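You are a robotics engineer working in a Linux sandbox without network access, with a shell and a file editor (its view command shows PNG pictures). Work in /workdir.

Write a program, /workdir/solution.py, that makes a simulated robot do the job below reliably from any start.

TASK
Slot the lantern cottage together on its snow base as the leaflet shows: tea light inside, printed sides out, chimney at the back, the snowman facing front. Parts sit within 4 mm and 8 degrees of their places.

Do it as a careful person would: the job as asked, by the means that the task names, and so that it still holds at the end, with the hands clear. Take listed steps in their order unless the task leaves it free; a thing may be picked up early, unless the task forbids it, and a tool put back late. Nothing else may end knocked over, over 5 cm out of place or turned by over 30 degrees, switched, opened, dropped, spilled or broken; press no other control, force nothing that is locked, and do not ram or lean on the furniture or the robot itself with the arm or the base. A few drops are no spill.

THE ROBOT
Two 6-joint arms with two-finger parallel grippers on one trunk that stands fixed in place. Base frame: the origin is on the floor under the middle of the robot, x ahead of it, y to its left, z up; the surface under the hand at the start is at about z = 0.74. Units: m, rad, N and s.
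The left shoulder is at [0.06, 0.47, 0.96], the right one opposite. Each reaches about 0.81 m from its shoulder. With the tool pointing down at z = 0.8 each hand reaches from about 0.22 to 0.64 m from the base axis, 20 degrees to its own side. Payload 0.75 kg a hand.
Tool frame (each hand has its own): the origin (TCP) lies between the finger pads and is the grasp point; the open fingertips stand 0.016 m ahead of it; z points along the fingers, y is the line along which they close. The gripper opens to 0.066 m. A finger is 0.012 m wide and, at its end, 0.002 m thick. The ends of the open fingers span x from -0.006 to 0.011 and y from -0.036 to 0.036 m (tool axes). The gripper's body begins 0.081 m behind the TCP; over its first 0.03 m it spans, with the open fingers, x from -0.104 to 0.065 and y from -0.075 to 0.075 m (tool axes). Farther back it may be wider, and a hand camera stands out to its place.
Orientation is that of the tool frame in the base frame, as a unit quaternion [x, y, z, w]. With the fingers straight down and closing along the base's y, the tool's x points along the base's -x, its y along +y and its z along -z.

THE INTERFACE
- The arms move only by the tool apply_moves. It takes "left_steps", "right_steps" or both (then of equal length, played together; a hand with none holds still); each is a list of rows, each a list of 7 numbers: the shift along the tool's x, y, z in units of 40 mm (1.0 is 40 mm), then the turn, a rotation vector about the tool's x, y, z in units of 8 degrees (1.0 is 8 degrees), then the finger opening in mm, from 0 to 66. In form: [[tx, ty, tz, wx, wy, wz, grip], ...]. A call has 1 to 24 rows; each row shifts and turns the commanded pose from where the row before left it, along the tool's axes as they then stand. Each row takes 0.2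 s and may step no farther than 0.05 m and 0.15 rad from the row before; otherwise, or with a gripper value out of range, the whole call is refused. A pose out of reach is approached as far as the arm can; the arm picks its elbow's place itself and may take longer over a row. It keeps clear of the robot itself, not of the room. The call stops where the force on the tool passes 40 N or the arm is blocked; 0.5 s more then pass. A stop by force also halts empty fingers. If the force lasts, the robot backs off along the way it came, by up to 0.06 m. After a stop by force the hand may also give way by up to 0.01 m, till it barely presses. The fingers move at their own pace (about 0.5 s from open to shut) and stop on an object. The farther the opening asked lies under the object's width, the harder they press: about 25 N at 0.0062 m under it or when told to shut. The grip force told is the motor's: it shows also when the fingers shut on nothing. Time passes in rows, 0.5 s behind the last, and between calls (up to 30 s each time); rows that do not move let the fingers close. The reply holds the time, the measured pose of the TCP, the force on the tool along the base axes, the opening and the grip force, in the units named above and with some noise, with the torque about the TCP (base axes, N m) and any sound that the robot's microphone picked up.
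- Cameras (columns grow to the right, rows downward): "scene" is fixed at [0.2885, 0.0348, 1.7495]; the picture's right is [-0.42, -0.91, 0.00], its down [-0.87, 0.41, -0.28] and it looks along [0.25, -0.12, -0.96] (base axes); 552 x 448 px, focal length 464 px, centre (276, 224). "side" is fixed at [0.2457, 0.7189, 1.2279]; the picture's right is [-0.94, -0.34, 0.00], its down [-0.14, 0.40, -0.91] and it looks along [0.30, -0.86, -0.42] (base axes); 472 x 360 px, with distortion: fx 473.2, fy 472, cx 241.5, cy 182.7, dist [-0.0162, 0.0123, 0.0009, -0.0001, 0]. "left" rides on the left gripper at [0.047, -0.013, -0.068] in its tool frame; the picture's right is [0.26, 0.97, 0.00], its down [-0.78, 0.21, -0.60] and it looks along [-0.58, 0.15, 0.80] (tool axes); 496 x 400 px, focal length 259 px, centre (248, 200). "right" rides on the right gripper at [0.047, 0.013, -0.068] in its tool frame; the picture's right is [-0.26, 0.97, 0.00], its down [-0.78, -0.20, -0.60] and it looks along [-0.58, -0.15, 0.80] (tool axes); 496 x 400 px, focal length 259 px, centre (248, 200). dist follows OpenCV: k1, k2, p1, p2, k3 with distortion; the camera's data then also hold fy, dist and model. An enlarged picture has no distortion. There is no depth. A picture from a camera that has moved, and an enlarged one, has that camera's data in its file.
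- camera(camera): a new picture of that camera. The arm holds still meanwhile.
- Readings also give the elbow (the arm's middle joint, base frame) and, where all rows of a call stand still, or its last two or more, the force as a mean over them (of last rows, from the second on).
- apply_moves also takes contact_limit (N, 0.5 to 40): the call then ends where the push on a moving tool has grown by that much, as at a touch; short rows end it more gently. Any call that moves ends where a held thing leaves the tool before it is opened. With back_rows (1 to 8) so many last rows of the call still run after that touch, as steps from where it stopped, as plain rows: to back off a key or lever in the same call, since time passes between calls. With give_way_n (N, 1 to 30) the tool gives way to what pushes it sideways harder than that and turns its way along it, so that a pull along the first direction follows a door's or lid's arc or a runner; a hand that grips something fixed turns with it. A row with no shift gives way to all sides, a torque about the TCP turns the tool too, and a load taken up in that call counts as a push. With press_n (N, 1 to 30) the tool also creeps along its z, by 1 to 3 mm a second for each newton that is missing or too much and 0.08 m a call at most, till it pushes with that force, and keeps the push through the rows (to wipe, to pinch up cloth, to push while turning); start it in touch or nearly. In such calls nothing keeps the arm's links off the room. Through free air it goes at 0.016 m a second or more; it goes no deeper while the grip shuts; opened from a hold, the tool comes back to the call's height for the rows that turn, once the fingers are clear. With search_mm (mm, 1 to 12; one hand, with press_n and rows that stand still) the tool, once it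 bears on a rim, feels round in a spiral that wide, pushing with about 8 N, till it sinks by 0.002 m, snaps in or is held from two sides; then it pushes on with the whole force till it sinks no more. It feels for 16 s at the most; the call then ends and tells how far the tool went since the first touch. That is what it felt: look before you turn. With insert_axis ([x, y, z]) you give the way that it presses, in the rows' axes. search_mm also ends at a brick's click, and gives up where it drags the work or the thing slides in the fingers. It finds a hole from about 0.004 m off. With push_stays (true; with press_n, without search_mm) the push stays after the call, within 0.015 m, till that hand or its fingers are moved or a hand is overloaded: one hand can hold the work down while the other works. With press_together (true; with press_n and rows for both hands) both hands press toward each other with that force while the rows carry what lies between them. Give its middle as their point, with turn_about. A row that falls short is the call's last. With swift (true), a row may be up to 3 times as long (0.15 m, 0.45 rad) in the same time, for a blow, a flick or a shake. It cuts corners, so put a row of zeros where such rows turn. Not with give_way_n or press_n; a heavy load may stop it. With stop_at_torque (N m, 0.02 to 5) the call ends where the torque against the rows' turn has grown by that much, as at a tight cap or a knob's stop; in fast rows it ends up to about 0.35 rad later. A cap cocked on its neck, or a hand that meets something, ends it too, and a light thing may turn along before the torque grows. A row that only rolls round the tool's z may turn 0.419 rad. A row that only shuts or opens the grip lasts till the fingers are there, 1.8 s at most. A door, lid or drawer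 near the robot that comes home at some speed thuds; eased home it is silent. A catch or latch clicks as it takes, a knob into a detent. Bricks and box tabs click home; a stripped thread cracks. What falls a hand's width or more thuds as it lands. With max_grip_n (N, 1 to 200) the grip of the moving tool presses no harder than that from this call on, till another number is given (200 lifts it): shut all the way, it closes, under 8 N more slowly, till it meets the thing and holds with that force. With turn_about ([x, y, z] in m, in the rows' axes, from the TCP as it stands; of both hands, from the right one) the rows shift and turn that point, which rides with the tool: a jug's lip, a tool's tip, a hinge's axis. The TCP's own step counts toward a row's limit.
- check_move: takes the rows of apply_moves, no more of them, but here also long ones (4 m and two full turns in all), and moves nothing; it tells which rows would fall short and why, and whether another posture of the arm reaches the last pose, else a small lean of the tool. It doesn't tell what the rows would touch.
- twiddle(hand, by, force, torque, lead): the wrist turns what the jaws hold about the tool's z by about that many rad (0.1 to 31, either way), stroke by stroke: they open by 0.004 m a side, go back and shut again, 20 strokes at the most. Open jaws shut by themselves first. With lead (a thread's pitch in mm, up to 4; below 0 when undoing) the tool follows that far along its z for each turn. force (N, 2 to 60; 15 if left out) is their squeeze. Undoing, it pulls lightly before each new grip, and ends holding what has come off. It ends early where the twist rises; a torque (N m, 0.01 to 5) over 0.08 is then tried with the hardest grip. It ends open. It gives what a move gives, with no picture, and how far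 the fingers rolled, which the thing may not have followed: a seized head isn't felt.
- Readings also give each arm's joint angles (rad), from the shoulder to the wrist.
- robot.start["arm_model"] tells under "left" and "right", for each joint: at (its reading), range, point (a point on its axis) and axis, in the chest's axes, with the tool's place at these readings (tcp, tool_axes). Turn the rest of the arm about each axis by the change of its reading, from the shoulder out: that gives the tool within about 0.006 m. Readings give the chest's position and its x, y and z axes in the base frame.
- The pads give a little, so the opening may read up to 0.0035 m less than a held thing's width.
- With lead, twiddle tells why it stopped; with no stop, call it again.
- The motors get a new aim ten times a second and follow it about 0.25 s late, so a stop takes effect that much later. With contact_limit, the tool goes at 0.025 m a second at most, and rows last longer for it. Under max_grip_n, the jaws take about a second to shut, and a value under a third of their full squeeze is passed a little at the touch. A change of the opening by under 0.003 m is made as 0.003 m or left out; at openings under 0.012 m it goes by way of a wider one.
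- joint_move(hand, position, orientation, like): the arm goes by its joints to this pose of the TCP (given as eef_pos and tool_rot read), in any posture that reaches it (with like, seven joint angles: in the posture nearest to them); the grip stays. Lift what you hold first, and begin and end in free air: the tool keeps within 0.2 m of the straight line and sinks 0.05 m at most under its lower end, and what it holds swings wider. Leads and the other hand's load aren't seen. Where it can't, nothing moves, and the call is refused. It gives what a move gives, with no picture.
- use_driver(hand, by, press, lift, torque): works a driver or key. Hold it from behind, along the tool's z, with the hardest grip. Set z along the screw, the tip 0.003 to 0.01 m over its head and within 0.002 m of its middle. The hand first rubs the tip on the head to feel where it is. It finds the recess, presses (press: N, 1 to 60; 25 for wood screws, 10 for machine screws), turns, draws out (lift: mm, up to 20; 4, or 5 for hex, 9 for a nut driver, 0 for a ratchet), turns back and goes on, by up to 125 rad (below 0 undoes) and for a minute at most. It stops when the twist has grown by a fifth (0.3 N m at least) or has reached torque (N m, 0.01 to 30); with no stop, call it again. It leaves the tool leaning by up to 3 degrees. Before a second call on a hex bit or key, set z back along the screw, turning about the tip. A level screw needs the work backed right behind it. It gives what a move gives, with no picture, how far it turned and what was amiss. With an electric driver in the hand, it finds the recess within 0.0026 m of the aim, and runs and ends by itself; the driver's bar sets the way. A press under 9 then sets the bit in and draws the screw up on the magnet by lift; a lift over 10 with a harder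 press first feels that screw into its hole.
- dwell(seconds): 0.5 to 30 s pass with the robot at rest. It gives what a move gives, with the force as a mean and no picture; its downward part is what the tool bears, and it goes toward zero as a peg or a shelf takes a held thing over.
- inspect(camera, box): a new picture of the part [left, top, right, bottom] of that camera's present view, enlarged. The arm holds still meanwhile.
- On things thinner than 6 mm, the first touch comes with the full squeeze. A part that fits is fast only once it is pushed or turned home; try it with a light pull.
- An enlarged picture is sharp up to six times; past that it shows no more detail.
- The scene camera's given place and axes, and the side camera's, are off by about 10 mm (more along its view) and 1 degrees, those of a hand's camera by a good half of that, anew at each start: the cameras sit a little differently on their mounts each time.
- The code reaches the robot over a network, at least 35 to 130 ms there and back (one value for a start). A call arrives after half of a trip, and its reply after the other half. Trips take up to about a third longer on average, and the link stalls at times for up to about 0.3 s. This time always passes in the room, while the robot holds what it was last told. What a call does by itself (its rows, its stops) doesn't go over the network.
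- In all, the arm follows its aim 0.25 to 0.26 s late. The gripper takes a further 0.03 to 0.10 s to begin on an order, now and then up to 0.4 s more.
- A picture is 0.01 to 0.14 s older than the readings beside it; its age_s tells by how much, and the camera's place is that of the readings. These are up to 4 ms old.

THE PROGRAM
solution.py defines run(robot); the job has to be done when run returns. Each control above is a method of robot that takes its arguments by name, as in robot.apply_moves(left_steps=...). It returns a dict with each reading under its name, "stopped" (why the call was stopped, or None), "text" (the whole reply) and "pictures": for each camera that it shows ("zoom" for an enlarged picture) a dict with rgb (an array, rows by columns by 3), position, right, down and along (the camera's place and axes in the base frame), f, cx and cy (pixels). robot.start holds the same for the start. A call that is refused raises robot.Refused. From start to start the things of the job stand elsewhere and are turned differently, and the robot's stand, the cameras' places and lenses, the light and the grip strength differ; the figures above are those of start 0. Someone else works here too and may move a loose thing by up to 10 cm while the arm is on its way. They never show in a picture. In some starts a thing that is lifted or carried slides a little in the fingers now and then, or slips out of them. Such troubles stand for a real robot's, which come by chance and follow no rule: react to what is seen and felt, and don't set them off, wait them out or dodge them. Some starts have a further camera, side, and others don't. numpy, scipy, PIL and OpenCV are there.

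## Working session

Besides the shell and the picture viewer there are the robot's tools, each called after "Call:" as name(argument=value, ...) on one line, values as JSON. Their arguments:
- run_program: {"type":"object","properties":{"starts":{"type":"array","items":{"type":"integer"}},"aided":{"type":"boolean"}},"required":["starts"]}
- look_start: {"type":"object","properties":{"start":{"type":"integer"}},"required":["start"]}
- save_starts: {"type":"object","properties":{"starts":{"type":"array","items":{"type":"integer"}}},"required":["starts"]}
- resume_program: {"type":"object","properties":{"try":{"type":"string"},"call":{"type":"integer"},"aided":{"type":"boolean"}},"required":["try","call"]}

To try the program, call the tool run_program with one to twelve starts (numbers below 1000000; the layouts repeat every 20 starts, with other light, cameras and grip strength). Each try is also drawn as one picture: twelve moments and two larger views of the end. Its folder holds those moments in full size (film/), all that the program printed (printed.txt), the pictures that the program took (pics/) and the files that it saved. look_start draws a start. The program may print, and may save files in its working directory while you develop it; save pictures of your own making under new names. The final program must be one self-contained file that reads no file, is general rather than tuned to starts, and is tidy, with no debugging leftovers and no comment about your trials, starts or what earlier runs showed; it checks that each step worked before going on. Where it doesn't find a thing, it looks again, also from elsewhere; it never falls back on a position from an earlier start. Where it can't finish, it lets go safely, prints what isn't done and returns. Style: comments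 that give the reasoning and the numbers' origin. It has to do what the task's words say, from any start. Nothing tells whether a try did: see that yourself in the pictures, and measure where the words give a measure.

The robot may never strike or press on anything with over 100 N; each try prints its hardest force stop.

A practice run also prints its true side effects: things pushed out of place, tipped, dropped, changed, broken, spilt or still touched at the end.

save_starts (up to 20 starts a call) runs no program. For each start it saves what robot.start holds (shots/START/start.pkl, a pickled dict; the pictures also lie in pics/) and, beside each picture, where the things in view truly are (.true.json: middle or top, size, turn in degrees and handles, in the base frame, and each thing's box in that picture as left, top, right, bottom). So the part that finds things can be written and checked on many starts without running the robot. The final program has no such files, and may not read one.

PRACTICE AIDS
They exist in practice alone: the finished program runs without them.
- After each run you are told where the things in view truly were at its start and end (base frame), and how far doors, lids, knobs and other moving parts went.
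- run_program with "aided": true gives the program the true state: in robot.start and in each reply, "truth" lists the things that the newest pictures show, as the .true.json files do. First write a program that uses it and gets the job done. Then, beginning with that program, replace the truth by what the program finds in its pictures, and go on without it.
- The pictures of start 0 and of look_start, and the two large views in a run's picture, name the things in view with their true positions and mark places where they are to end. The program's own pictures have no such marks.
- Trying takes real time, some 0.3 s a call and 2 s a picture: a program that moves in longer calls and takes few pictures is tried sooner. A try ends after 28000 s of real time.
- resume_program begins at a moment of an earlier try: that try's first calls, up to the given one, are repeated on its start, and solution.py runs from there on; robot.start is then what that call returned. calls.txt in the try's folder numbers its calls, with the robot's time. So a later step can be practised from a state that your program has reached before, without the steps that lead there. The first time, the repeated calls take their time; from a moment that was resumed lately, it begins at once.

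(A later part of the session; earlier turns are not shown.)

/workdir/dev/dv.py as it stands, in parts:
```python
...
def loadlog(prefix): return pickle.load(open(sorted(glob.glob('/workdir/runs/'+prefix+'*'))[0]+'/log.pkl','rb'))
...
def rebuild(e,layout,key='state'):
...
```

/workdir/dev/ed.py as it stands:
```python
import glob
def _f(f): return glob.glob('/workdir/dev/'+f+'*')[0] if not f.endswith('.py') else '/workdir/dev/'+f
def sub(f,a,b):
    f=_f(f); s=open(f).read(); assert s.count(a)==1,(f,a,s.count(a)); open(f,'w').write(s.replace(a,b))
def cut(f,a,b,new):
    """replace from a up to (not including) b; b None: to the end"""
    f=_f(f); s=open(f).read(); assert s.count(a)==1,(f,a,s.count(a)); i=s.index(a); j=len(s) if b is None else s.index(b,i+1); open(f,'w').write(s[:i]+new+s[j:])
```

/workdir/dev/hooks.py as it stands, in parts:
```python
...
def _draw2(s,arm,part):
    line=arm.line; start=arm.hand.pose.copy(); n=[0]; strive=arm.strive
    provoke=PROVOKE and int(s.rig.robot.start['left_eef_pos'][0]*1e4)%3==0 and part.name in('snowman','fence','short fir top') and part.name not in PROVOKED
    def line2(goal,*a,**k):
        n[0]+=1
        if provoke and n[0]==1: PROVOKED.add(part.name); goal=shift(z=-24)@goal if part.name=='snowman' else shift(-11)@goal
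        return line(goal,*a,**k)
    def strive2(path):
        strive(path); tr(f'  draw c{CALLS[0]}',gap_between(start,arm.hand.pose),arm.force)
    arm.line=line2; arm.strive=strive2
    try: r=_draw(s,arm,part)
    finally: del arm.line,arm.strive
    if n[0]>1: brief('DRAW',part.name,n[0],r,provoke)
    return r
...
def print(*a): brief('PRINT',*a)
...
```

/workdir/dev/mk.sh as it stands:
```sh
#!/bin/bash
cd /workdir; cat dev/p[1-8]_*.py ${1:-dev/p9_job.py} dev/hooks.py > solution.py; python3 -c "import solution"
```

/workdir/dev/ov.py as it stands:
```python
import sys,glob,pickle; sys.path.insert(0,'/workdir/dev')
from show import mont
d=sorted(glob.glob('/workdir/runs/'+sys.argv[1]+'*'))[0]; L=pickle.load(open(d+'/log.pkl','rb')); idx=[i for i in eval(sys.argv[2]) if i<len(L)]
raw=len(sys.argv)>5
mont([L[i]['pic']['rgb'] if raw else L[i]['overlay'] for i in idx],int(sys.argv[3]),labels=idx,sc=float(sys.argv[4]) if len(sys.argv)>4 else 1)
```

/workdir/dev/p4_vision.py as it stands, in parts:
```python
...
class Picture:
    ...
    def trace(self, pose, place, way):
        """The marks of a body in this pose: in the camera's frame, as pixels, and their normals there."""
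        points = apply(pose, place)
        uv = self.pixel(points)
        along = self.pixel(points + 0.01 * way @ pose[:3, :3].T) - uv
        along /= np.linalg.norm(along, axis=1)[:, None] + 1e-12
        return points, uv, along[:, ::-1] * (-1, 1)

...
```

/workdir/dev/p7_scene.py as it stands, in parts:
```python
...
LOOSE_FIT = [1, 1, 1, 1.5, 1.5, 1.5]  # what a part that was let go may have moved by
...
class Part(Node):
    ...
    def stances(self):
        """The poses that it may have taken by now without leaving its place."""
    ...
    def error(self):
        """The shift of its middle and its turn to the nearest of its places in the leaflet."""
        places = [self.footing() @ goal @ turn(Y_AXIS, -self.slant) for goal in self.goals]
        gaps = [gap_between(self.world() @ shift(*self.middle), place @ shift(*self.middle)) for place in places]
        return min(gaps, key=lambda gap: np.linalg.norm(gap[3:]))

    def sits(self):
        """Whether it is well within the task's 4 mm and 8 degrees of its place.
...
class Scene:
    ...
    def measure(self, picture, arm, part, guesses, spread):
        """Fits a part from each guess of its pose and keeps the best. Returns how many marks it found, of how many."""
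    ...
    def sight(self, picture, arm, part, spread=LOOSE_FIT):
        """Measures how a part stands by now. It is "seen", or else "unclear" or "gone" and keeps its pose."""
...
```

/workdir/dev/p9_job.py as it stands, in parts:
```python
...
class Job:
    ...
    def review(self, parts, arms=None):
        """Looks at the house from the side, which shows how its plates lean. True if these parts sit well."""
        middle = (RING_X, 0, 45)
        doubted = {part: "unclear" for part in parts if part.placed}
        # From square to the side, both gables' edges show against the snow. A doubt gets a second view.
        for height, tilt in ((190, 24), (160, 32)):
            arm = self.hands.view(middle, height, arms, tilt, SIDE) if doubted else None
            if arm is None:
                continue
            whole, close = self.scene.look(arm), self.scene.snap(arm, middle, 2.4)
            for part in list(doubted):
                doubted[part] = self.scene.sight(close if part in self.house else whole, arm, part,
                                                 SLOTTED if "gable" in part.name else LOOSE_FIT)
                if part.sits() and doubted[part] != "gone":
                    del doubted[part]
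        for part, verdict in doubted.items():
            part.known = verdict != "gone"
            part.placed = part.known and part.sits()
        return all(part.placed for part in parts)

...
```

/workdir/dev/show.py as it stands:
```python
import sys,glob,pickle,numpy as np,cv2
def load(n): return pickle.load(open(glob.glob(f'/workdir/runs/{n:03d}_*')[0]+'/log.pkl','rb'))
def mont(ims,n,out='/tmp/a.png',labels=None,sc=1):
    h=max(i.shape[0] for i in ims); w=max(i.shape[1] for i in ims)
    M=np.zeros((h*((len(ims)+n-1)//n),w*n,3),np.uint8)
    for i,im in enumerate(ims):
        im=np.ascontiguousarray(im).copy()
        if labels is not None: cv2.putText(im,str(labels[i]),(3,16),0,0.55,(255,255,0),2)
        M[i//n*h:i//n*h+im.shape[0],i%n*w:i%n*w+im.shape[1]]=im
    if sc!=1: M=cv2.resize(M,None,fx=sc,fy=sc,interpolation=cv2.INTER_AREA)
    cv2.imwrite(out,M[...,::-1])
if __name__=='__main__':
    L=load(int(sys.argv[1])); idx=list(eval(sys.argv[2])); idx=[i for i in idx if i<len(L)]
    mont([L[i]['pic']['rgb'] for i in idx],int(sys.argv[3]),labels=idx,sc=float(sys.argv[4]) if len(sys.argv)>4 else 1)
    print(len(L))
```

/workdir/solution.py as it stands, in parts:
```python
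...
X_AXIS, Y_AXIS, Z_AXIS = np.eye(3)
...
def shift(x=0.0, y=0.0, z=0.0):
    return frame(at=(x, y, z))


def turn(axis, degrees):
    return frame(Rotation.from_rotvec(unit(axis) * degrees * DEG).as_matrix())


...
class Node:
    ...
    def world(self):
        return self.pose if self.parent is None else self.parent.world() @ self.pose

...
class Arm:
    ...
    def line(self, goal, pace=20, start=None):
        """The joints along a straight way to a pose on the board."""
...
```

```bash
cd /workdir; for s in 1022 1002; do echo == $s; awk '/^grasp.*chimney/{p=1} p{print} /^slide/{if(p&&n++>0)exit}' runs/038_start$s/trace.txt | grep -v "set_grip\|^  draw" | cut -c1-170 | head -64; done
```

```text
== 1022
grasp c21 t40 chimney lean 35
  travel c23 r to [-148.1  -59.6   45.8] err [2.7 0.1 0.7 0.1 0.  0.1] t55
  #8 c24 r z1.0 ok 0.96/142 dh [ 5.5  1.1 -1.6  0.2 -1.3 -0. ] | chimney 0.87/26 [ 0.2  1.1 -0.   0.  -0.   0.3]
  settle c27 True [ 0.2  0.6 -3.1] [ 0.4 -1.4 -0.4]
  #9 c30 r z1.0 ok 1.00/51 dh [-0.8  0.2  0.   0.  -0.1  0. ] | chimney 0.67/26 [-0.2 -1.3  0.4 -0.4 -0.  -0. ]
set_down c30 t64 chimney [-120.   -30.    14.2]
  travel c32 r to [-117.6  -30.2   39.1] err [-1.3 -1.8 -0.4 -0.3 -0.2 -0.3] t72
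  #10 c33 r z1.0 ok 0.97/168 dh [ 1.2 -1.1 -2.1 -0.2  0.  -0.7] | chimney 0.97/32 [-0.1 -0.9 -0.3 -0.8 -0.  -0. ]
  sink c35 6.0 -> [-118.5  -31.    18.1] F [-3.9 -5.4  6.7]
let_go c35 t76 err [ 164.8   31.1  121.1    0.5 -110.5    0.4]
find c37 t80 chimney
  travel c38 r to [ -98.  -136.6  183.3] err [-2.   2.5  3.6  0.4 -0.4  0.2] t85
  #11 c39 r z1.0 ok 0.95/324 dh [1.9 1.7 1.1 0.6 0.5 0.3]
  #12 c40 r z2.3 ok 0.95/267 dh [-0.1 -0.3 -0.5 -0.1  0.   0.1]
  #13 c40 search chimney True [-119.1  -31.9    8. ] [1.0, 0.04, -0.0] 140
slide c40 t85 [395.6  89.5 751.4  -0.    0.1  -0.9]
  travel c41 r to [ -90. -280.   95.] err [-0.7  2.4  1.9  0.6  0.4 -0.7] t99
  #14 c42 r z1.0 ok 0.93/427 dh [ 0.5  0.9  0.5  0.1  0.3 -0. ]
  travel c43 l to [ -0.  331.   87.1] err [-5.2 -1.4 -4.1 -0.1  0.9 -0.4] t104
  #15 c44 l z1.0 ok 0.70/356 dh [ 4.3  0.3 -2.1  0.7  1.6 -0.2]
  #16 c54 l z1.0 ok 0.60/306 dh [ 1.7 -2.2  0.3 -0.4  0.2  0. ]
  #17 c55 r z1.0 ok 0.92/436 dh [-0.4  0.3 -0.7 -0.5  0.  -0.4]
  slide c55 board [397.6  86.1 749.8  -0.1  -0.   -1. ]
grasp c55 t123 tea light lean 0
  travel c56 l to [-104.6  165.1   68. ] err [ 5.5 -2.   3.7 -0.2 -1.1 -0.2] t140
  #18 c57 l z1.0 ok 0.93/343 dh [-0.2 -1.   1.9 -0.1 -0.3  0.2] | tea light 0.96/46 [-0.3 -0.3  0.1 -0.   0.  -0.1]
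  #19 c61 l z1.0 ok 0.93/210 dh [ 0.   0.5 -0.3 -0.1 -0.  -0.1] | tea light 0.91/52 [-0.3  0.6  0.9 -0.2 -0.1 -0. ]
seat c61 t147 tea light [24.8  0.2 14.5]
  travel c62 l to [25.1 -1.1 53. ] err [-1.8  2.1 -1.7  0.6  0.5  0. ] t152
  #20 c63 l z1.0 ok 0.90/251 dh [ 0.2  1.4 -0.7 -0.1 -0.2  0.1] | tea light 0.79/33 [-0.2  0.2  0.7  1.   0.6  0. ]
  #21 c65 l z1.0 ok 0.93/261 dh [ 0.2  0.1 -0.  -0.  -0.   0. ] | tea light 0.78/32 [ 0.  -0.  -0.2  0.7  0.4  0. ]
  settle c67 True [ 0.2 -1.4  1. ] [ 0.2 -0.3 -1.2]
  sink c68 9.0 -> [25.1 -0.6 15.2] F [-7.7  8.5  7.6]
let_go c68 t159 err [-0.2  1.  -0.6 -0.9 -1.1 -0.5]
  #22 c72 l z1.0 ok 0.96/300 dh [ 0.2  0.  -0.1  0.  -0.1  0. ] | tea light 0.83/19 [ 0.  -0.5  0.1  0.4  0.1  0. ]
  sits c72 tea light True [ 0.3  0.6 -0.1 -0.5 -0.  -0. ]
grasp c72 t164 door gable lean 0
  travel c73 l to [ 80. 192. 137.] err [ 2.2  0.4  1.8 -0.6 -0.3  0.3] t169
  #23 c74 l z1.0 ok 0.89/218 dh [-0.4 -0.3  0.2  0.2 -0.1 -0.1] | door gable 0.82/89 [ 0.6 -0.2 -0.   0.1  5.2 -0. ]
  #24 c78 l z1.0 ok 0.91/238 dh [-0.3  0.2 -0.5 -0.  -0.   0.1] | door gable 0.75/54 [ 0.6 -0.1  0.1  0.  -0.3  0. ]
seat c78 t176 door gable [-6.4  0.2 14.5]
  travel c79 l to [ -6.7  11.9 115.6] err [ 2.4 -1.5  7.7 -0.2 -1.   0.1] t181
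  #25 c80 l z1.0 ok 0.93/242 dh [0.5 0.5 0.6 0.  0.  0.1] | door gable 0.84/68 [-0.1 -0.1 -0.4 -0.1  0.1  0. ]
  #26 c82 l z1.0 ok 0.92/221 dh [ 0.2  0.1 -0.2  0.1 -0.1  0. ]
  #27 c83 l z2.5 ok 0.69/98 dh [ 0.2 -0.1  0.1 -0.   0.  -0. ] | door gable 0.96/172 [-0.3  0.3  1.   0.1  0.2  0.1]
  settle c86 True [ 0.8 -1.  -0.1] [-1.  -0.1 -0.8] [0.8 0.2 0.9]
  sink c87 9.0 -> [-6.9  0.4  9.3] F [-3.8  4.8  1.5]
  sink c88 5.3 -> [-6.5  0.2  5.9] F [-5.8  7.5  4.7]
let_go c89 t194 err [ 0.7 -0.9 -0.4 -0.  -0.3 -0.2]
  #28 c93 l z1.0 ok 0.90/246 dh [ 0.1  0.3 -0.6 -0.  -0.   0. ] | door gable 0.58/36 [-0.8 -0.  -0.1  0.2  0.3 -0.2]
  sits c93 door gable True [ 0.6 -0.   0.2 -0.2 -0.3  0.2]
grasp c93 t199 back gable lean 0
  travel c95 l to [ 80. 273. 137.] err [-0.4 -1.1  0.4 -0.8 -0.1 -0.2] t208
  #29 c96 l z1.0 ok 0.73/190 dh [ 3.2  2.3  0.3 -0.9 -0.2 -0.2] | back gable 1.00/15 [ 0.1  0.  -0.   0.   5.4  0.1]
  #30 c100 l z1.0 ok 0.78/217 dh [ 0.3 -0.2 -0.2 -0.  -0.1  0. ] | back gable 0.98/47 [ 0.   0.4  0.7  0.1 -0.1  0. ]
seat c100 t216 back gable [56.7 -0.2 14.6]
  travel c102 l to [ 56.5  12.7 114.6] err [ 4.3 -0.4  4.9  0.1 -0.7  0.3] t224
  #31 c103 l z1.0 ok 0.84/158 dh [-0.7  2.4  0.5 -0.5 -0.2  0.2] | back gable 0.98/48 [-0.1  0.   0.1  0.   0.1  0. ]
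  #32 c105 l z1.0 ok 0.83/134 dh [-0.1  0.1 -0.5  0.  -0.  -0. ]
  #33 c106 l z2.5 ok 0.78/173 dh [ 0.3 -0.2 -0.4  0.   0.   0. ] | back gable 0.80/95 [ 0.  -0.2  0.1 -0.2  0.   0. ]
  settle c108 True [ 2.  -2.2  0.4] [-0.7  0.5  0.5]
  sink c109 9.0 -> [56.4 -0.6  8.7] F [-7.9  7.1  0.9]
  sink c110 4.5 -> [56.2 -0.7  5.9] F [-5.1  4.5  2.3]
let_go c111 t235 err [ 1.2 -0.8 -0.5  0.1  0.1 -0.3]
== 1002
grasp c17 t29 chimney lean 35
  travel c18 l to [-184.   534.   227.7] err [-0.7 -2.2  1.  -0.9 -0.5 -0.2] t41
  travel c20 r to [-148.4  -59.2   45.8] err [ 2.8  0.   1.4  0.3 -0.2  0.2] t50
  #5 c21 r z1.0 ok 0.95/140 dh [ 5.6  0.4 -2.5  0.3 -1.2 -0.1] | chimney 0.97/28 [ 1.   0.2 -0.1  0.  -0.   0.8]
  settle c25 True [ 2.7  2.  -0.1] [-1.6 -0.8  0.3] [-0.7 -0.4  0.1]
  #6 c28 r z1.0 ok 1.00/99 dh [-0.7  0.2 -0.7  0.2 -0.3  0.1] | chimney 0.78/28 [-1.3  0.1 -0.3 -0.  -0.2  0. ]
set_down c28 t60 chimney [-120.   -30.    14.2]
  travel c30 r to [-117.   -30.1   39.6] err [-1.4 -2.7 -0.9 -0.3  0.2 -0.3] t68
  #7 c31 r z1.0 ok 0.97/181 dh [ 1.3 -1.5 -1.4 -0.1  0.2 -0.8] | chimney 0.90/28 [-0.1  0.  -0.   0.   0.5 -0. ]
  sink c33 7.5 -> [-116.3  -30.8   19.4] F [-4.6 -7.   7.3]
let_go c33 t72 err [ 163.4   31.1  121.1    0.2 -109.8    0.5]
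find c35 t76 chimney
  travel c37 r to [-153.4  -30.3  252.5] err [ 0.6  1.1 -2.6 -0.3 -0.4  0. ] t84
  #8 c38 r z1.0 ok 0.89/408 dh [ 0.3  0.4  0.9 -0.1  0.4  0.5]
  #9 c39 r z2.3 ok 0.80/314 dh [-0.4  0.1 -0.3  0.   0.1 -0.1]
  #10 c39 search chimney True [-116.9  -31.1    8. ] [1.0, 0.01, 0.0] -14
slide c39 t84 [396.4  90.2 751.7   0.    0.2  -0.7]
  travel c40 r to [ -90. -280.   95.] err [ 2.7  3.   3.5  0.8 -0.6 -0.8] t96
  #11 c41 r z1.0 ok 0.94/477 dh [ 1.4  3.7 -0.1  0.4  0.7 -0.3]
  travel c42 l to [ -0.  331.   87.1] err [-2.3 -2.1 -3.5 -0.1  1.1 -0.2] t102
  #12 c43 l z1.0 ok 0.73/385 dh [ 4.7  0.5 -1.7  0.5  1.7 -0. ]
  #13 c53 l z1.0 ok 0.73/404 dh [ 0.1  0.7  0.7 -0.1  0.1 -0.1]
  #14 c54 r z1.0 ok 0.90/473 dh [-0.5 -0.2  0.3 -0.1 -0.1  0.1]
  slide c54 board [396.2  86.9 750.3  -0.1   0.   -0.8]
grasp c54 t119 tea light lean 0
  travel c55 l to [-104.9  165.3   68. ] err [ 5.5 -2.4  3.7 -0.3 -1.3  0.1] t135
  #15 c56 l z1.0 ok 0.97/337 dh [ 0.5 -1.   0.8 -0.1 -0.2  0.3] | tea light 0.96/47 [-0.  -0.4  0.  -0.  -0.1 -1.7]
  #16 c60 l z1.0 ok 0.98/214 dh [ 0.   0.4 -0.2 -0.  -0.   0. ] | tea light 0.95/54 [-0.3  0.7  0.8 -0.2 -0.2 -0. ]
seat c60 t143 tea light [25.   0.1 14.5]
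  travel c61 l to [25.1 -0.8 54. ] err [-0.3  1.3 -3.9  0.6  0.2  0. ] t147
  #17 c62 l z1.0 ok 0.96/221 dh [ 0.5  1.  -0.4 -0.2 -0.1 -0.1] | tea light 0.88/36 [-0.  -0.   0.  -0.3 -0.2  0. ]
  #18 c64 l z1.0 ok 0.95/235 dh [-0.   0.  -0.2 -0.  -0.   0. ] | tea light 0.92/36 [-0.  -0.   0.2 -0.3 -0.2  0. ]
  settle c65 True [-0.2  0.7 -0.7]
  sink c66 9.0 -> [25.3 -0.8 15. ] F [-7.4  7.4  4. ]
let_go c66 t153 err [-0.3  0.8 -0.5 -0.1 -0.5 -0.2]
  #19 c70 l z1.0 ok 0.95/285 dh [ 0.4  0.  -0.4 -0.   0.   0.1] | tea light 0.75/18 [ 0.2 -0.5  0.1  0.3  0.1  0. ]
  sits c70 tea light True [ 0.   0.5 -0.1 -0.3 -0.1 -0. ]
grasp c70 t157 door gable lean 0
  travel c71 l to [ 80. 192. 137.] err [-0.6  0.3  3.2 -0.7 -0.1  0. ] t162
  #20 c72 l z1.0 ok 0.95/230 dh [-0.4 -0.1  0.3  0.  -0.1 -0.1] | door gable 0.71/68 [ 0.3 -0.1  0.   0.  -0.  -0.1]
  #21 c76 l z1.0 ok 0.94/326 dh [ 0.1 -0.1 -0.1  0.  -0.   0.1] | door gable 0.85/82 [ 0.5  0.3  0.3  0.1 -0.2  0.2]
seat c76 t168 door gable [-6.4  0.1 14.5]
  travel c77 l to [ -6.6  11.2 116.1] err [ 2.9 -0.1  3.5  0.1 -0.7 -0.3] t173
  #22 c78 l z1.0 ok 0.94/267 dh [ 0.1  0.4 -0.   0.  -0.1  0.1] | door gable 0.87/79 [-0.2 -0.1 -0.1 -0.1  0.1  0. ]
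  #23 c80 l z1.0 ok 0.95/234 dh [ 0.1  0.3 -0.3 -0.  -0.   0.1]
  #24 c81 l z2.5 ok 0.83/100 dh [ 0.4 -0.2  1.4  0.1  0.   0. ] | door gable 0.96/195 [-0.2  0.2  0.4  0.1  0.1 -0.1]
  settle c84 True [ 0.3 -1.6  1.2] [ 0.2 -1.  -0.9] [0.1 0.8 0. ]
  sink c85 9.0 -> [-6.5  0.7  9.4] F [-4.6  6.3  0.9]
  sink c86 5.4 -> [-4.8  0.2  6.6] F [-8.4 10.   5.8]
let_go c87 t185 err [ 0.3 -0.2 -0.5 -0.1 -0.1 -0.1]
  #25 c91 l z1.0 ok 0.95/268 dh [ 0.2  0.5 -0.6 -0.   0.  -0. ] | door gable 0.67/49 [-0.7 -0.2 -0.1  0.4  0.5 -0.2]
  sits c91 door gable True [ 0.2  0.5  0.2 -0.4 -0.5  0.1]
grasp c91 t189 back gable lean 0
  travel c93 l to [ 80. 273. 137.] err [ 0.9 -0.1  2.3 -0.7 -0.3  0. ] t198
  #26 c94 l z1.0 ok 0.81/223 dh [ 2.8  0.3  0.  -1.1  0.2 -0.1] | back gable 0.96/52 [ 0.1  0.1  0.  -0.   0.4  0. ]
  settle c97 True [ 2.4 -0.6 -1.3] [-0.5  0.5  0.2]
  #27 c100 l z1.0 ok 0.82/209 dh [ 0.3 -0.1  0.1  0.  -0.  -0. ] | back gable 0.96/44 [ 0.  -0.   0.6 -0.  -0.1  0. ]
seat c100 t208 back gable [56.7 -0.  14.6]
  travel c102 l to [ 56.7  12.9 114.6] err [ 2.8 -1.   3.2  0.2 -0.6  0.1] t216
  #28 c103 l z1.0 ok 0.89/211 dh [-0.4  2.4 -0.3 -0.6 -0.2  0.1] | back gable 0.94/51 [-0.1 -0.   0.1  0.   0.1  0. ]
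  #29 c105 l z1.0 ok 0.86/201 dh [ 0.   0.1  0.  -0.   0.  -0. ]
  #30 c106 l z2.5 ok 0.89/212 dh [ 0.  -0.1  0.  -0.   0.1  0. ] | back gable 0.82/108 [ 0.1 -0.2  0.2 -0.1 -0.   0. ]
  settle c108 True [ 1.  -0.9 -0.2] [ 0.2 -0.1  0.3]
  sink c109 9.0 -> [56.4  0.5  9. ] F [-6.2  5.6  0.6]
```

```bash
cd /workdir; for s in 1022 1002 1011 1018; do echo == $s; awk '/^seat.*chimney/{p=1} /^slide/{if(p)exit} p{print}' runs/038_start$s/trace.txt | grep -v "set_grip\|^  draw" | cut -c1-150 | head -30; done
```

```text
== 1022
seat c218 t443 chimney [ 48.1   0.4 128.8]
  travel c221 l to [ 48.   10.7 163.7] err [-1.1 -2.5 -0.3  0.3  0.7  0.4] t459
  #62 c222 l z1.0 ok 0.67/43 dh [-1.1  0.5 -1.  -0.3  0.2 -0.1] | chimney 0.87/26 [-0.4  0.   0.3 -0.  -0.7  0. ]
  #63 c223 l z1.0 ok 0.60/28 dh [ 0.3  0.  -0.2 -0.   0.1  0.1] | roof 0.87/13 [-0.   0.   0.  -0.1 -0.1  0.1]
  sits c223 roof True [ 0.7  0.  -0.1 -0.1  0.4 -0.2]
  #64 c225 l z1.0 ok 0.66/54 dh [-0.2 -0.4 -0.2  0.  -0.1 -0. ]
  #65 c226 l z2.5 ok 0.74/39 dh [-0.8 -0.2 -0.4 -0.   0.   0.1] | chimney 0.77/17 [ 0.3  0.  -0.1  0.  -0.9 -0. ]
  settle c227 True [-0.4  0.1 -1.3]
  dip c228 7.5 -> [ 47.1   1.1 124.6] F [-4.3  1.7  3.6]
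let_go c228 t469 err [ 1.7 -0.7 -5.4  0.5 -0.4 -0.3]
  #66 c231 l z1.0 ok 0.75/85 dh [-0.   0.1  0.5  0.   0.1 -0.1] | chimney 0.57/17 [ 0.2 -0.2  0.5  0.1 -0.6  0. ]
  sits c231 chimney True [ 1.3  0.1 -0.7  0.5  0.5 -0.2]
review c231 t472 
  travel c233 l to [ 42.4  98.8 208.3] err [ 1.4  3.8 -1.1  0.3  0.2  0.2] t481
  #67 c234 l z1.0 ok 0.72/223 dh [-0.1  1.4  0.7 -0.5 -0.2 -0. ]
  #68 c235 l z2.4 | door gable 1.00/12 [-0.3  0.1 -0.  -0.  -0.4  0.2]
  sits c235 door gable True [ 0.8  0.2 -0.  -0.1  0.2  0.1]
  # | back gable 1.00/11 [ 0.5  0.  -0.  -0.   0.6  0.4]
  sits c235 back gable True [ 0.7  0.1  0.1  0.3  0.3 -0.5]
  # | roof 0.75/128 [-0.7  0.1  0.1  0.1  0.4  0.6]
  sits c235 roof True [ 1.3 -0.  -0.2 -0.1  0.  -0.8]
  # | chimney 0.56/9 [ 1.6  0.1  2.1  0.   0.7 -0. ]
  sits c235 chimney False [ 1.2  1.7 -2.9 -0.2  0.6 -0.2]
  travel c236 l to [ 42.2  97.6 171.8] err [ 1.8  0.8  1.9  0.4 -0.4 -0.4] t486
  #69 c237 l z1.0 ok 0.73/218 dh [-0.  -0.6  0.3 -0.  -0.1 -0.1]
  #70 c238 l z2.4 | chimney 0.00/0 (of 0) [0. 0. 0. 0. 0. 0.]
  sits c238 chimney False [ 1.2  1.8 -2.9 -0.2  0.6 -0.2]
  sits c238 chimney False [ 1.2  1.8 -2.9 -0.2  0.6 -0.2]
  review c238 False
grasp c238 t486 chimney lean 1
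== 1002
seat c201 t402 chimney [ 47.8  -0.1 128.6]
  travel c204 l to [ 47.7   9.7 164.6] err [-2.1 -3.2  1.  -0.3  0.2  0.1] t417
  #57 c205 l z1.0 ok 0.86/79 dh [-0.5  0.8 -0.7 -0.2  0.1 -0.1] | chimney 0.90/26 [-0.3 -0.   0.4  0.  -0.5 -0. ]
  #58 c206 l z1.0 ok 0.87/74 dh [ 0.1 -0.  -0.   0.   0.   0. ] | roof 1.00/4 [ 5. -0. -0.  0.  0.  0.]
  sits c206 roof True [ 1.4  0.1  0.2 -0.1  0.5  0. ]
  #59 c208 l z1.0 ok 0.88/100 dh [-0.3 -0.6  0.1 -0.  -0.  -0. ]
  #60 c209 l z2.5 ok 0.85/29 dh [-0.3 -0.   0.1 -0.   0.   0. ] | chimney 0.89/16 [ 0.1  0.  -0.1  0.   0.   0. ]
  settle c212 True [-0.8  1.1 -0.1] [ 0.4  0.2 -2.2] [ 0.5 -0.6 -1.2]
  dip c213 7.4 -> [ 46.7   0.9 124.9] F [-3.4  0.9  2.1]
let_go c213 t428 err [ 2.7 -0.7 -5.9 -0.2 -0.6  0.1]
  #61 c216 l z1.0 ok 0.83/91 dh [-0.1 -0.3 -0.1 -0.1  0.   0. ] | chimney 0.72/13 [-0.1 -0.4  0.2  0.1 -0.4  0.2]
  sits c216 chimney True [ 2.2  0.1 -0.2  0.3  0.6 -0.1]
review c216 t431 
  travel c218 l to [ 42.4  98.8 208.3] err [ 2.5  3.4  1.4  0.  -0.4  0.7] t440
  #62 c219 l z1.0 ok 0.77/232 dh [ 0.6  1.2  0.7 -0.1 -0.2 -0. ]
  #63 c220 l z2.4 | door gable 1.00/11 [ 0.1 -0.   0.  -0.  -0.7 -0.1]
  sits c220 door gable True [ 0.9  0.4 -0.  -0.4  0.5  0.3]
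  # | back gable 0.92/11 [-0.2 -0.   0.  -0.   0.4 -0.1]
  sits c220 back gable True [-0.3  0.1 -0.1 -0.1  0.3 -0. ]
  # | roof 0.77/140 [-0.6  1.1  0.9 -0.2  0.7  0.6]
  sits c220 roof True [ 1.7 -1.  -0.7  0.1 -0.2 -0.6]
  # | chimney 0.36/4 [-0.  -1.1 -0.   0.2 -0.   0.3]
  sits c220 chimney True [ 2.2  0.1 -0.2  0.3  0.6 -0.2]
  review c220 True
== 1011
seat c188 t366 chimney [ 48.5  -0.4 128.8]
  travel c190 l to [ 48.4   7.8 163.6] err [ 1.7 -2.   6.3 -0.7 -0.6 -0.1] t377
  #53 c191 l z1.0 ok 0.85/78 dh [ 1.   0.3  0.2 -0.5  0.4  0.1] | chimney 0.89/34 [-0.2  0.   0.2  0.  -0.6 -0. ]
  #54 c192 l z1.0 ok 0.88/46 dh [-0.  0. -0. -0. -0. -0.] | roof 0.83/35 [ 0.  -0.2  0.5 -0.2 -0.1  0.1]
  sits c192 roof True [ 0.7  0.2 -0.6  0.1  0.4 -0.3]
  #55 c194 l z1.0 ok 0.80/91 dh [-0.1 -0.2 -0.  -0.  -0.  -0. ]
  #56 c195 l z2.5 ok 0.68/57 dh [-0.3  0.   0.1 -0.   0.1  0.1] | chimney 0.86/32 [ 0.  -0.   0.  -0.  -1.4  0. ]
  settle c197 True [-0.4  0.  -2.1] [0.5 0.  1.3]
  dip c198 4.9 -> [ 47.9  -0.4 128.4] F [-5.5  1.2  3.5]
  dip c199 2.2 -> [ 47.3  -0.3 125. ] F [-3.4  1.3  3.3]
let_go c199 t387 err [ 1.8 -0.4 -5.9  1.4 -0.9 -0.4]
  #57 c202 l z1.0 ok 0.87/140 dh [-0.2 -0.4  0.3 -0.  -0.  -0.2] | chimney 0.57/17 [-0.  -0.3  0.1  0.  -0.3  0.1]
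  sits c202 chimney True [ 1.7 -0.  -0.9  0.4  0.5 -0.4]
review c202 t390 
  travel c204 l to [ 42.4  98.8 208.3] err [-0.5  2.   0.1 -0.4  0.1  0.1] t400
  #58 c205 l z1.0 ok 0.83/255 dh [0.7 0.8 0.4 0.2 0.  0.4]
  #59 c206 l z2.4 | door gable 1.00/12 [ 0.   0.1 -0.  -0.  -0.3 -0. ]
  sits c206 door gable True [ 0.9  0.4 -0.2 -0.3  0.4  0.2]
  # | back gable 1.00/5 [ 0.1  0.  -0.  -0.   0.3  0.1]
  sits c206 back gable True [ 0.1  0.2 -0.1 -0.1 -0.  -0.3]
  # | roof 0.71/116 [-1.1  0.2 -0.1 -0.2  0.4  0.4]
  sits c206 roof True [ 2.  -0.  -0.5  0.4  0.  -0.7]
  # | chimney 0.47/7 [ 1.5  0.4  2.1 -0.3  0.7  0. ]
  sits c206 chimney False [ 1.2  1.6 -3.  -0.2  0.2 -0.4]
  travel c207 l to [ 42.2  97.6 171.8] err [ 2.2  0.1  3.   0.5 -0.7 -0.2] t406
  #60 c208 l z1.0 ok 0.80/246 dh [ 0.4 -0.3  0.2  0.  -0.1 -0.3]
  #61 c209 l z2.4 | chimney 0.00/0 (of 0) [0. 0. 0. 0. 0. 0.]
  sits c209 chimney False [ 1.2  1.6 -3.  -0.2  0.2 -0.4]
  sits c209 chimney False [ 1.2  1.6 -3.  -0.2  0.2 -0.4]
  review c209 False
== 1018
seat c201 t388 chimney [ 48.2   0.4 128.9]
  travel c203 l to [ 48.3   9.8 164.1] err [ 1.2 -0.1  2.7  0.1  0.7  0.2] t399
  #57 c204 l z1.0 ok 0.77/53 dh [ 1.2  0.4  1.1 -0.4  0.2  0. ] | chimney 0.93/28 [-0.1  0.   0.2 -0.  -0.9 -0. ]
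  #58 c205 l z1.0 ok 0.77/41 dh [ 0. -0.  0. -0.  0.  0.] | roof 0.93/14 [-0.1  0.   0.  -0.  -0.1  0.2]
  sits c205 roof True [ 0.3 -0.4 -0.3  0.1  0.2  0.1]
  #59 c207 l z1.0 ok 0.81/74 dh [ 0.  -0.  -0.  -0.1 -0.   0. ]
  #60 c208 l z2.5 ok 0.91/49 dh [-0.4  0.2  0.1  0.   0.1  0. ] | chimney 0.73/16 [ 0.2 -0.  -0.1 -0.  -1.1 -0. ]
  settle c213 True [2.1 0.6 2.1] [ 1.7  1.1 -0.9] [ 0.7  1.3 -0.9] [-1.6  1.4 -2. ] [ 0.1 -0.   0.1]
  dip c214 6.1 -> [ 47.8   0.6 127.8] F [-0.7  0.2  3.7]
  dip c215 2.2 -> [ 46.6   0.8 122.4] F [-5.1  1.5  3.2]
let_go c215 t414 err [ 1.7 -0.8 -3.4  0.9 -1.   0.2]
  #61 c218 l z1.0 ok 0.76/95 dh [ 0.2 -0.4 -0.1 -0.1 -0.   0. ] | chimney 0.56/18 [ 0.2 -0.6  0.4  0.2 -0.3 -0. ]
  sits c218 chimney True [ 1.1 -0.1 -0.7  0.4  0.5  0.1]
review c218 t417 
  travel c220 l to [ 42.4  98.8 208.3] err [-1.6  0.7 -1.  -0.4  0.3 -0.9] t426
  #62 c221 l z1.0 ok 0.81/245 dh [ 1.1  0.7  1.2  0.2 -0.1 -0. ]
  #63 c222 l z2.4 | door gable 1.00/11 [-0.1  0.  -0.  -0.  -0.3  0.1]
  sits c222 door gable True [ 0.4  0.1 -0.1 -0.2  0.4 -0. ]
  # | back gable 1.00/11 [ 0.1  0.  -0.  -0.   0.4  0. ]
  sits c222 back gable True [-0.1  0.1 -0.1 -0.1  0.3 -0. ]
  # | roof 0.86/140 [-1.   0.6  0.4  0.   0.2  0.4]
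  sits c222 roof True [ 1.5 -0.9 -0.7  0.1  0.  -0.4]
  # | chimney 0.50/7 [ 1.6 -1.6  2.2  0.4  0.7  0.4]
  sits c222 chimney False [ 2.9  1.5 -3.  -0.3  0.8 -0.3]
  travel c223 l to [ 42.2  97.6 171.8] err [ 0.3 -1.4  1.6  0.6 -0.3 -0.4] t432
  #64 c224 l z1.0 ok 0.77/226 dh [ 0.3 -0.5  0.3  0.1 -0.   0. ]
  #65 c225 l z2.4 | chimney 0.00/0 (of 0) [0. 0. 0. 0. 0. 0.]
  sits c225 chimney False [ 3.   1.5 -3.  -0.3  0.8 -0.3]
  sits c225 chimney False [ 3.   1.5 -3.  -0.3  0.8 -0.3]
  review c225 False
```

```bash
cd /workdir; python3 dev/ov.py 038_start1022 "[67,68,69,70,62,65]" 3 1.0; grep -h -A3 "z2.4 | door gable" runs/038*/trace.txt | grep -c chimney; grep -h "| chimney" runs/03[58]*/trace.txt | grep "^  # \|z2.4" | cut -c1-80 | column -c 200
```

```text
0bash: column: command not found
```

View /tmp/a.png

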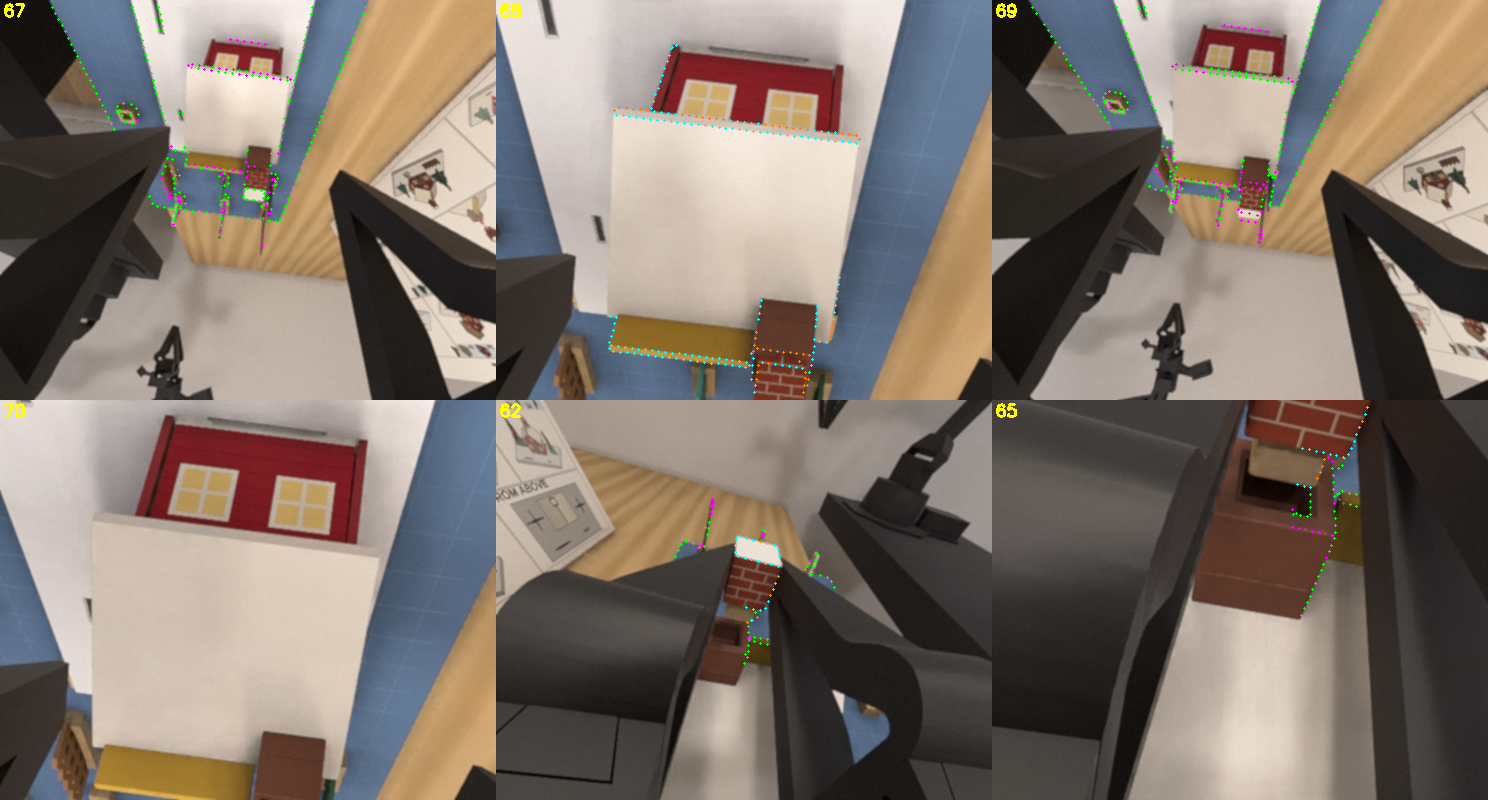

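```bash
cd /workdir; cat > dev/revs.py <<'EOF'
exec(open('/workdir/dev/dv.py').read())
import re
np.set_printoptions(precision=1,suppress=True,linewidth=220)
for run in sorted(x.split('/')[-2] for g in sys.argv[1].split(',') for x in glob.glob('/workdir/runs/'+g+'*/log.pkl')):
    T=open(f'/workdir/runs/{run}/trace.txt').read().split('\n'); L=None; out=[]
    for k,l in enumerate(T):
        if l.startswith('review'):
            for m in T[k:k+5]:
                g=re.match(r'  #(\d+) c\d+ (.) z1.0 ok',m)
                if g:
                    L=L or loadlog(run); e=L[int(g[1])]; sc,arm,pic=rebuild(e,int(run.split('start')[1]),'after'); p=sc.parts['chimney']
                    if p.placed:
                        r=sc.parts['roof']; r.pose=L[int(g[1])+1]['after']['parts']['roof'][0]
                        f,x=sc.measure(pic,arm,p,p.stances(),LOOSE_FIT); out.append(f'{g[2]} {f}/{x} {p.error()[:3]}'+('' if p.sits() else ' BAD'))
                    break
    print(run[4:],' | '.join(out))
EOF
export OMP_NUM_THREADS=1; python3 dev/revs.py 035,038
```

```text
start60 l 13/16 [ 0.9  0.3 -0.7] | r 13/16 [ 0.7  0.  -1.3] | r 13/16 [ 0.5  0.2 -1.2]
start61 l 13/15 [ 1.  -0.1 -1. ] | r 13/16 [ 1.  -0.  -1.2] | r 13/16 [ 1.1 -0.1 -1.5]
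start62 l 12/17 [ 0.1 -0.2 -0.8] | r 14/17 [ 0.   1.3 -2.4] | r 12/15 [ 0.5  0.9 -2.7]
start63 l 14/16 [ 0.3 -0.4 -1.3] | r 13/15 [ 0.1 -0.6 -1.5] | r 12/12 [ 0.4 -0.6 -1.5]
start67 l 12/17 [ 1.8 -0.6 -1.5] | r 16/17 [ 1.9 -0.1 -1.6] | r 13/17 [ 1.9 -0.3 -1.7]
start70 l 13/19 [ 0.5 -0.2 -1. ] | r 13/16 [ 0.2 -0.2 -1.3] | r 13/16 [ 0.3 -0.3 -1.4]
start71 l 13/18 [ 0.4 -0.  -1.1] | r 12/16 [ 0.4  0.1 -1.3] | r 13/16 [ 0.5 -0.  -1.4]
start73 l 12/16 [ 0.4  0.  -0.6] | r 14/16 [ 0.  -0.2 -1. ] | r 12/14 [ 0.1 -0.4 -1.1]
start76 l 12/17 [ 0.8 -0.6 -1.1] | r 11/13 [ 0.9 -0.5 -1.5] | r 12/15 [ 0.8 -0.3 -1.5]
start77 l 12/17 [ 1.7 -0.4 -1.4] | r 14/16 [ 1.3 -0.1 -1.5] | r 15/21 [ 1.4 -0.1 -1.6]
start78 l 13/17 [ 1.2 -0.1 -0.6] | r 12/16 [ 0.9 -0.8 -1.1] | r 15/16 [ 0.8 -0.6 -1.1]
start79 l 12/16 [ 1.9 -0.5 -1.4] | l 13/16 [ 0.2 -0.3 -0.6] | r 14/16 [ 0.1 -0.6 -1. ] | r 7/16 [0.7 0.2 0.1]
start1002 l 12/16 [ 2.1  0.2 -0.4] | r 13/16 [ 1.7 -0.3 -1.3] | r 14/16 [ 1.7 -0.5 -1.4]
start1004 l 13/16 [-0.2 -0.3 -0.7] | r 13/16 [-0.4 -0.2 -1.1] | r 13/19 [ 0.1 -0.4 -1.4]
start1007 l 11/17 [ 0.9 -0.5 -1.4] | r 14/16 [ 0.6 -0.3 -1.5] | r 14/16 [ 0.4 -0.3 -1.6]
start1009 l 13/17 [ 0.   0.3 -1. ] | r 14/16 [ 0.1  0.2 -1.3] | r 14/15 [ 0.2  0.2 -1.4]
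start1010 l 13/15 [ 0.8 -0.2 -0.6] | r 13/16 [ 0.6 -0.3 -0.8] | r 13/16 [ 1.  -0.9 -1.1]
start1011 l 13/17 [ 1.7  0.  -0.9] | l 13/18 [ 2.3 -0.1 -1.5] | r 11/14 [ 1.7 -0.3 -1.6] | r 13/15 [ 1.9 -0.  -1.6]
start1013 l 13/16 [-0.3 -0.1 -1. ] | r 13/14 [-0.3 -0.4 -1.3] | r 14/16 [-0.2 -0.5 -1.4]
start1016 l 13/16 [-0.2  0.  -0.9] | r 14/16 [ 0.3 -0.2 -1.3] | r 13/15 [ 0.3 -0.2 -1.3]
start1017 l 13/15 [ 1.1  0.2 -1.1] | r 12/15 [ 1.   0.1 -1.5] | r 15/16 [ 0.9  0.2 -1.5]
start1018 l 13/16 [ 1.2 -0.2 -0.9] | l 12/18 [ 1.3 -0.5 -1. ] | r 14/16 [ 1.1 -0.9 -1.4] | r 11/15 [ 1.1 -1.  -1.3]
start1019 l 13/17 [ 2.  -0.6 -1.4] | r 13/16 [ 1.9 -0.5 -1.5] | r 14/16 [ 1.9 -0.6 -1.5]
start1022 l 12/16 [ 1.   0.1 -0.8] | l 13/17 [ 1.2  0.1 -0.5] | r 14/15 [ 1.  -0.5 -1.1] | r 14/16 [ 1.3 -0.7 -1.3]
```

```bash
cd /workdir; python3 - <<'EOF'
exec(open('/workdir/dev/ed.py').read())
sub('p9',"""            for part in list(doubted):
                doubted[part] = self.scene.sight(close if part in self.house else whole, arm, part,
""","""            for part in list(doubted):  # the close picture cuts off the chimney and the garden
                doubted[part] = self.scene.sight(close if part in self.house[:-1] else whole, arm, part,
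""")
sub('hooks.py',"%3==0 and part.name in","%2==0 and part.name in")
EOF
bash dev/mk.sh; export OMP_NUM_THREADS=1; time python3 dev/mock.py 11; cat dev/seats.py | head -30
```

```text
c278 DRAW short fir top 2 False True; c281 PRINT short fir top: the short fir top sticks in its slot; c318 DRAW snowman 3 True True; c340 DRAW fence 2 False True; c343 PRINT fence: the fence sticks in its slot; c388 PRINT The cottage is built.
{'apply_moves': 15, 'camera': 8, 'inspect': 1} placed 13 real 226 cpu 223 sim 517 calls 388 pics 117
layout 11 sim 517 close {'[412.1 102.  7': 9, 'short fir top ': 9} maxerr [2.4 1.1 0.  1.2 1.1 0.9] ['412.1 102.  751.', ' 397.1 -163.   7', '457.1 -38.  751.']
import re,sys,glob,numpy as np
np.set_printoptions(precision=1,suppress=True,linewidth=200)
V=lambda s:[np.array(x.split(),float) for x in re.findall(r'\[([-\d. e+]+)\]',s)]
for f in sorted(glob.glob('/workdir/runs/'+sys.argv[1]+'*/trace.txt')):
    cur=None; out=[]
    for l in open(f):
        if l.startswith('seat'):
            name=re.match(r'seat c\d+ t\d+ ([a-z ]+) ',l)[1]; cur=dict(name=name,place=V(l)[0],tries=[]); out.append(cur)
        elif l.startswith(('let_go','grasp','recover')): cur=None
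        elif cur and l.startswith('  settle'): cur['tries'].append(dict(n=len(V(l)),miss=V(l)[-1],s=[]))
        elif cur and l.startswith(('  sink','  dip')) and cur['tries']: cur['tries'][-1]['s'].append(V(l)[0])
    print(f.split('/')[-2],' '.join(f"{c['name'].replace(' fir ','')[:6].replace(' ','')}:"+''.join(str(t['n']) for t in c['tries']) for c in out))
    if len(sys.argv)>2:
        for c in out:
            if re.search(sys.argv[2],c['name']):
                for t in c['tries'][:4]: print('    ',c['name'][:5],'at',-t['miss'],'->',*[s-[*c['place'][:2],0] for s in t['s']])
real	3m47.905s
user	3m42.038s
sys	0m3.148s
```

```bash
cd /workdir; python3 - <<'EOF'
exec(open('/workdir/dev/ed.py').read())
sub('hooks.py',"goal=shift(z=-24)@goal if part.name=='snowman' else shift(-11)@goal","p=part.world()[:3,3]; sg=1 if part.name=='fence' else -1; tilt=shift(*p)@turn(Y_AXIS,7*sg)@shift(*-p); a=line(tilt@start,3); return a+line(shift(z=30)@tilt@start,8,a[-1])[1:]")
sub('hooks.py',"    if n[0]>1: brief","    if n[0]>1 or provoke: brief")
sub('hooks.py',"in('snowman','fence','short fir top')","in('snowman','fence')")
EOF
bash dev/mk.sh; python3 -c "
import ast;ast.parse(open('/workdir/solution.py').read())"; grep -n "def line2" -A4 solution.py
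```

```text
2287:    def line2(goal,*a,**k):
2288-        n[0]+=1
2289-        if provoke and n[0]==1: PROVOKED.add(part.name); p=part.world()[:3,3]; sg=1 if part.name=='fence' else -1; tilt=shift(*p)@turn(Y_AXIS,7*sg)@shift(*-p); a=line(tilt@start,3); return a+line(shift(z=30)@tilt@start,8,a[-1])[1:]
2290-        return line(goal,*a,**k)
2291-    def strive2(path):
```

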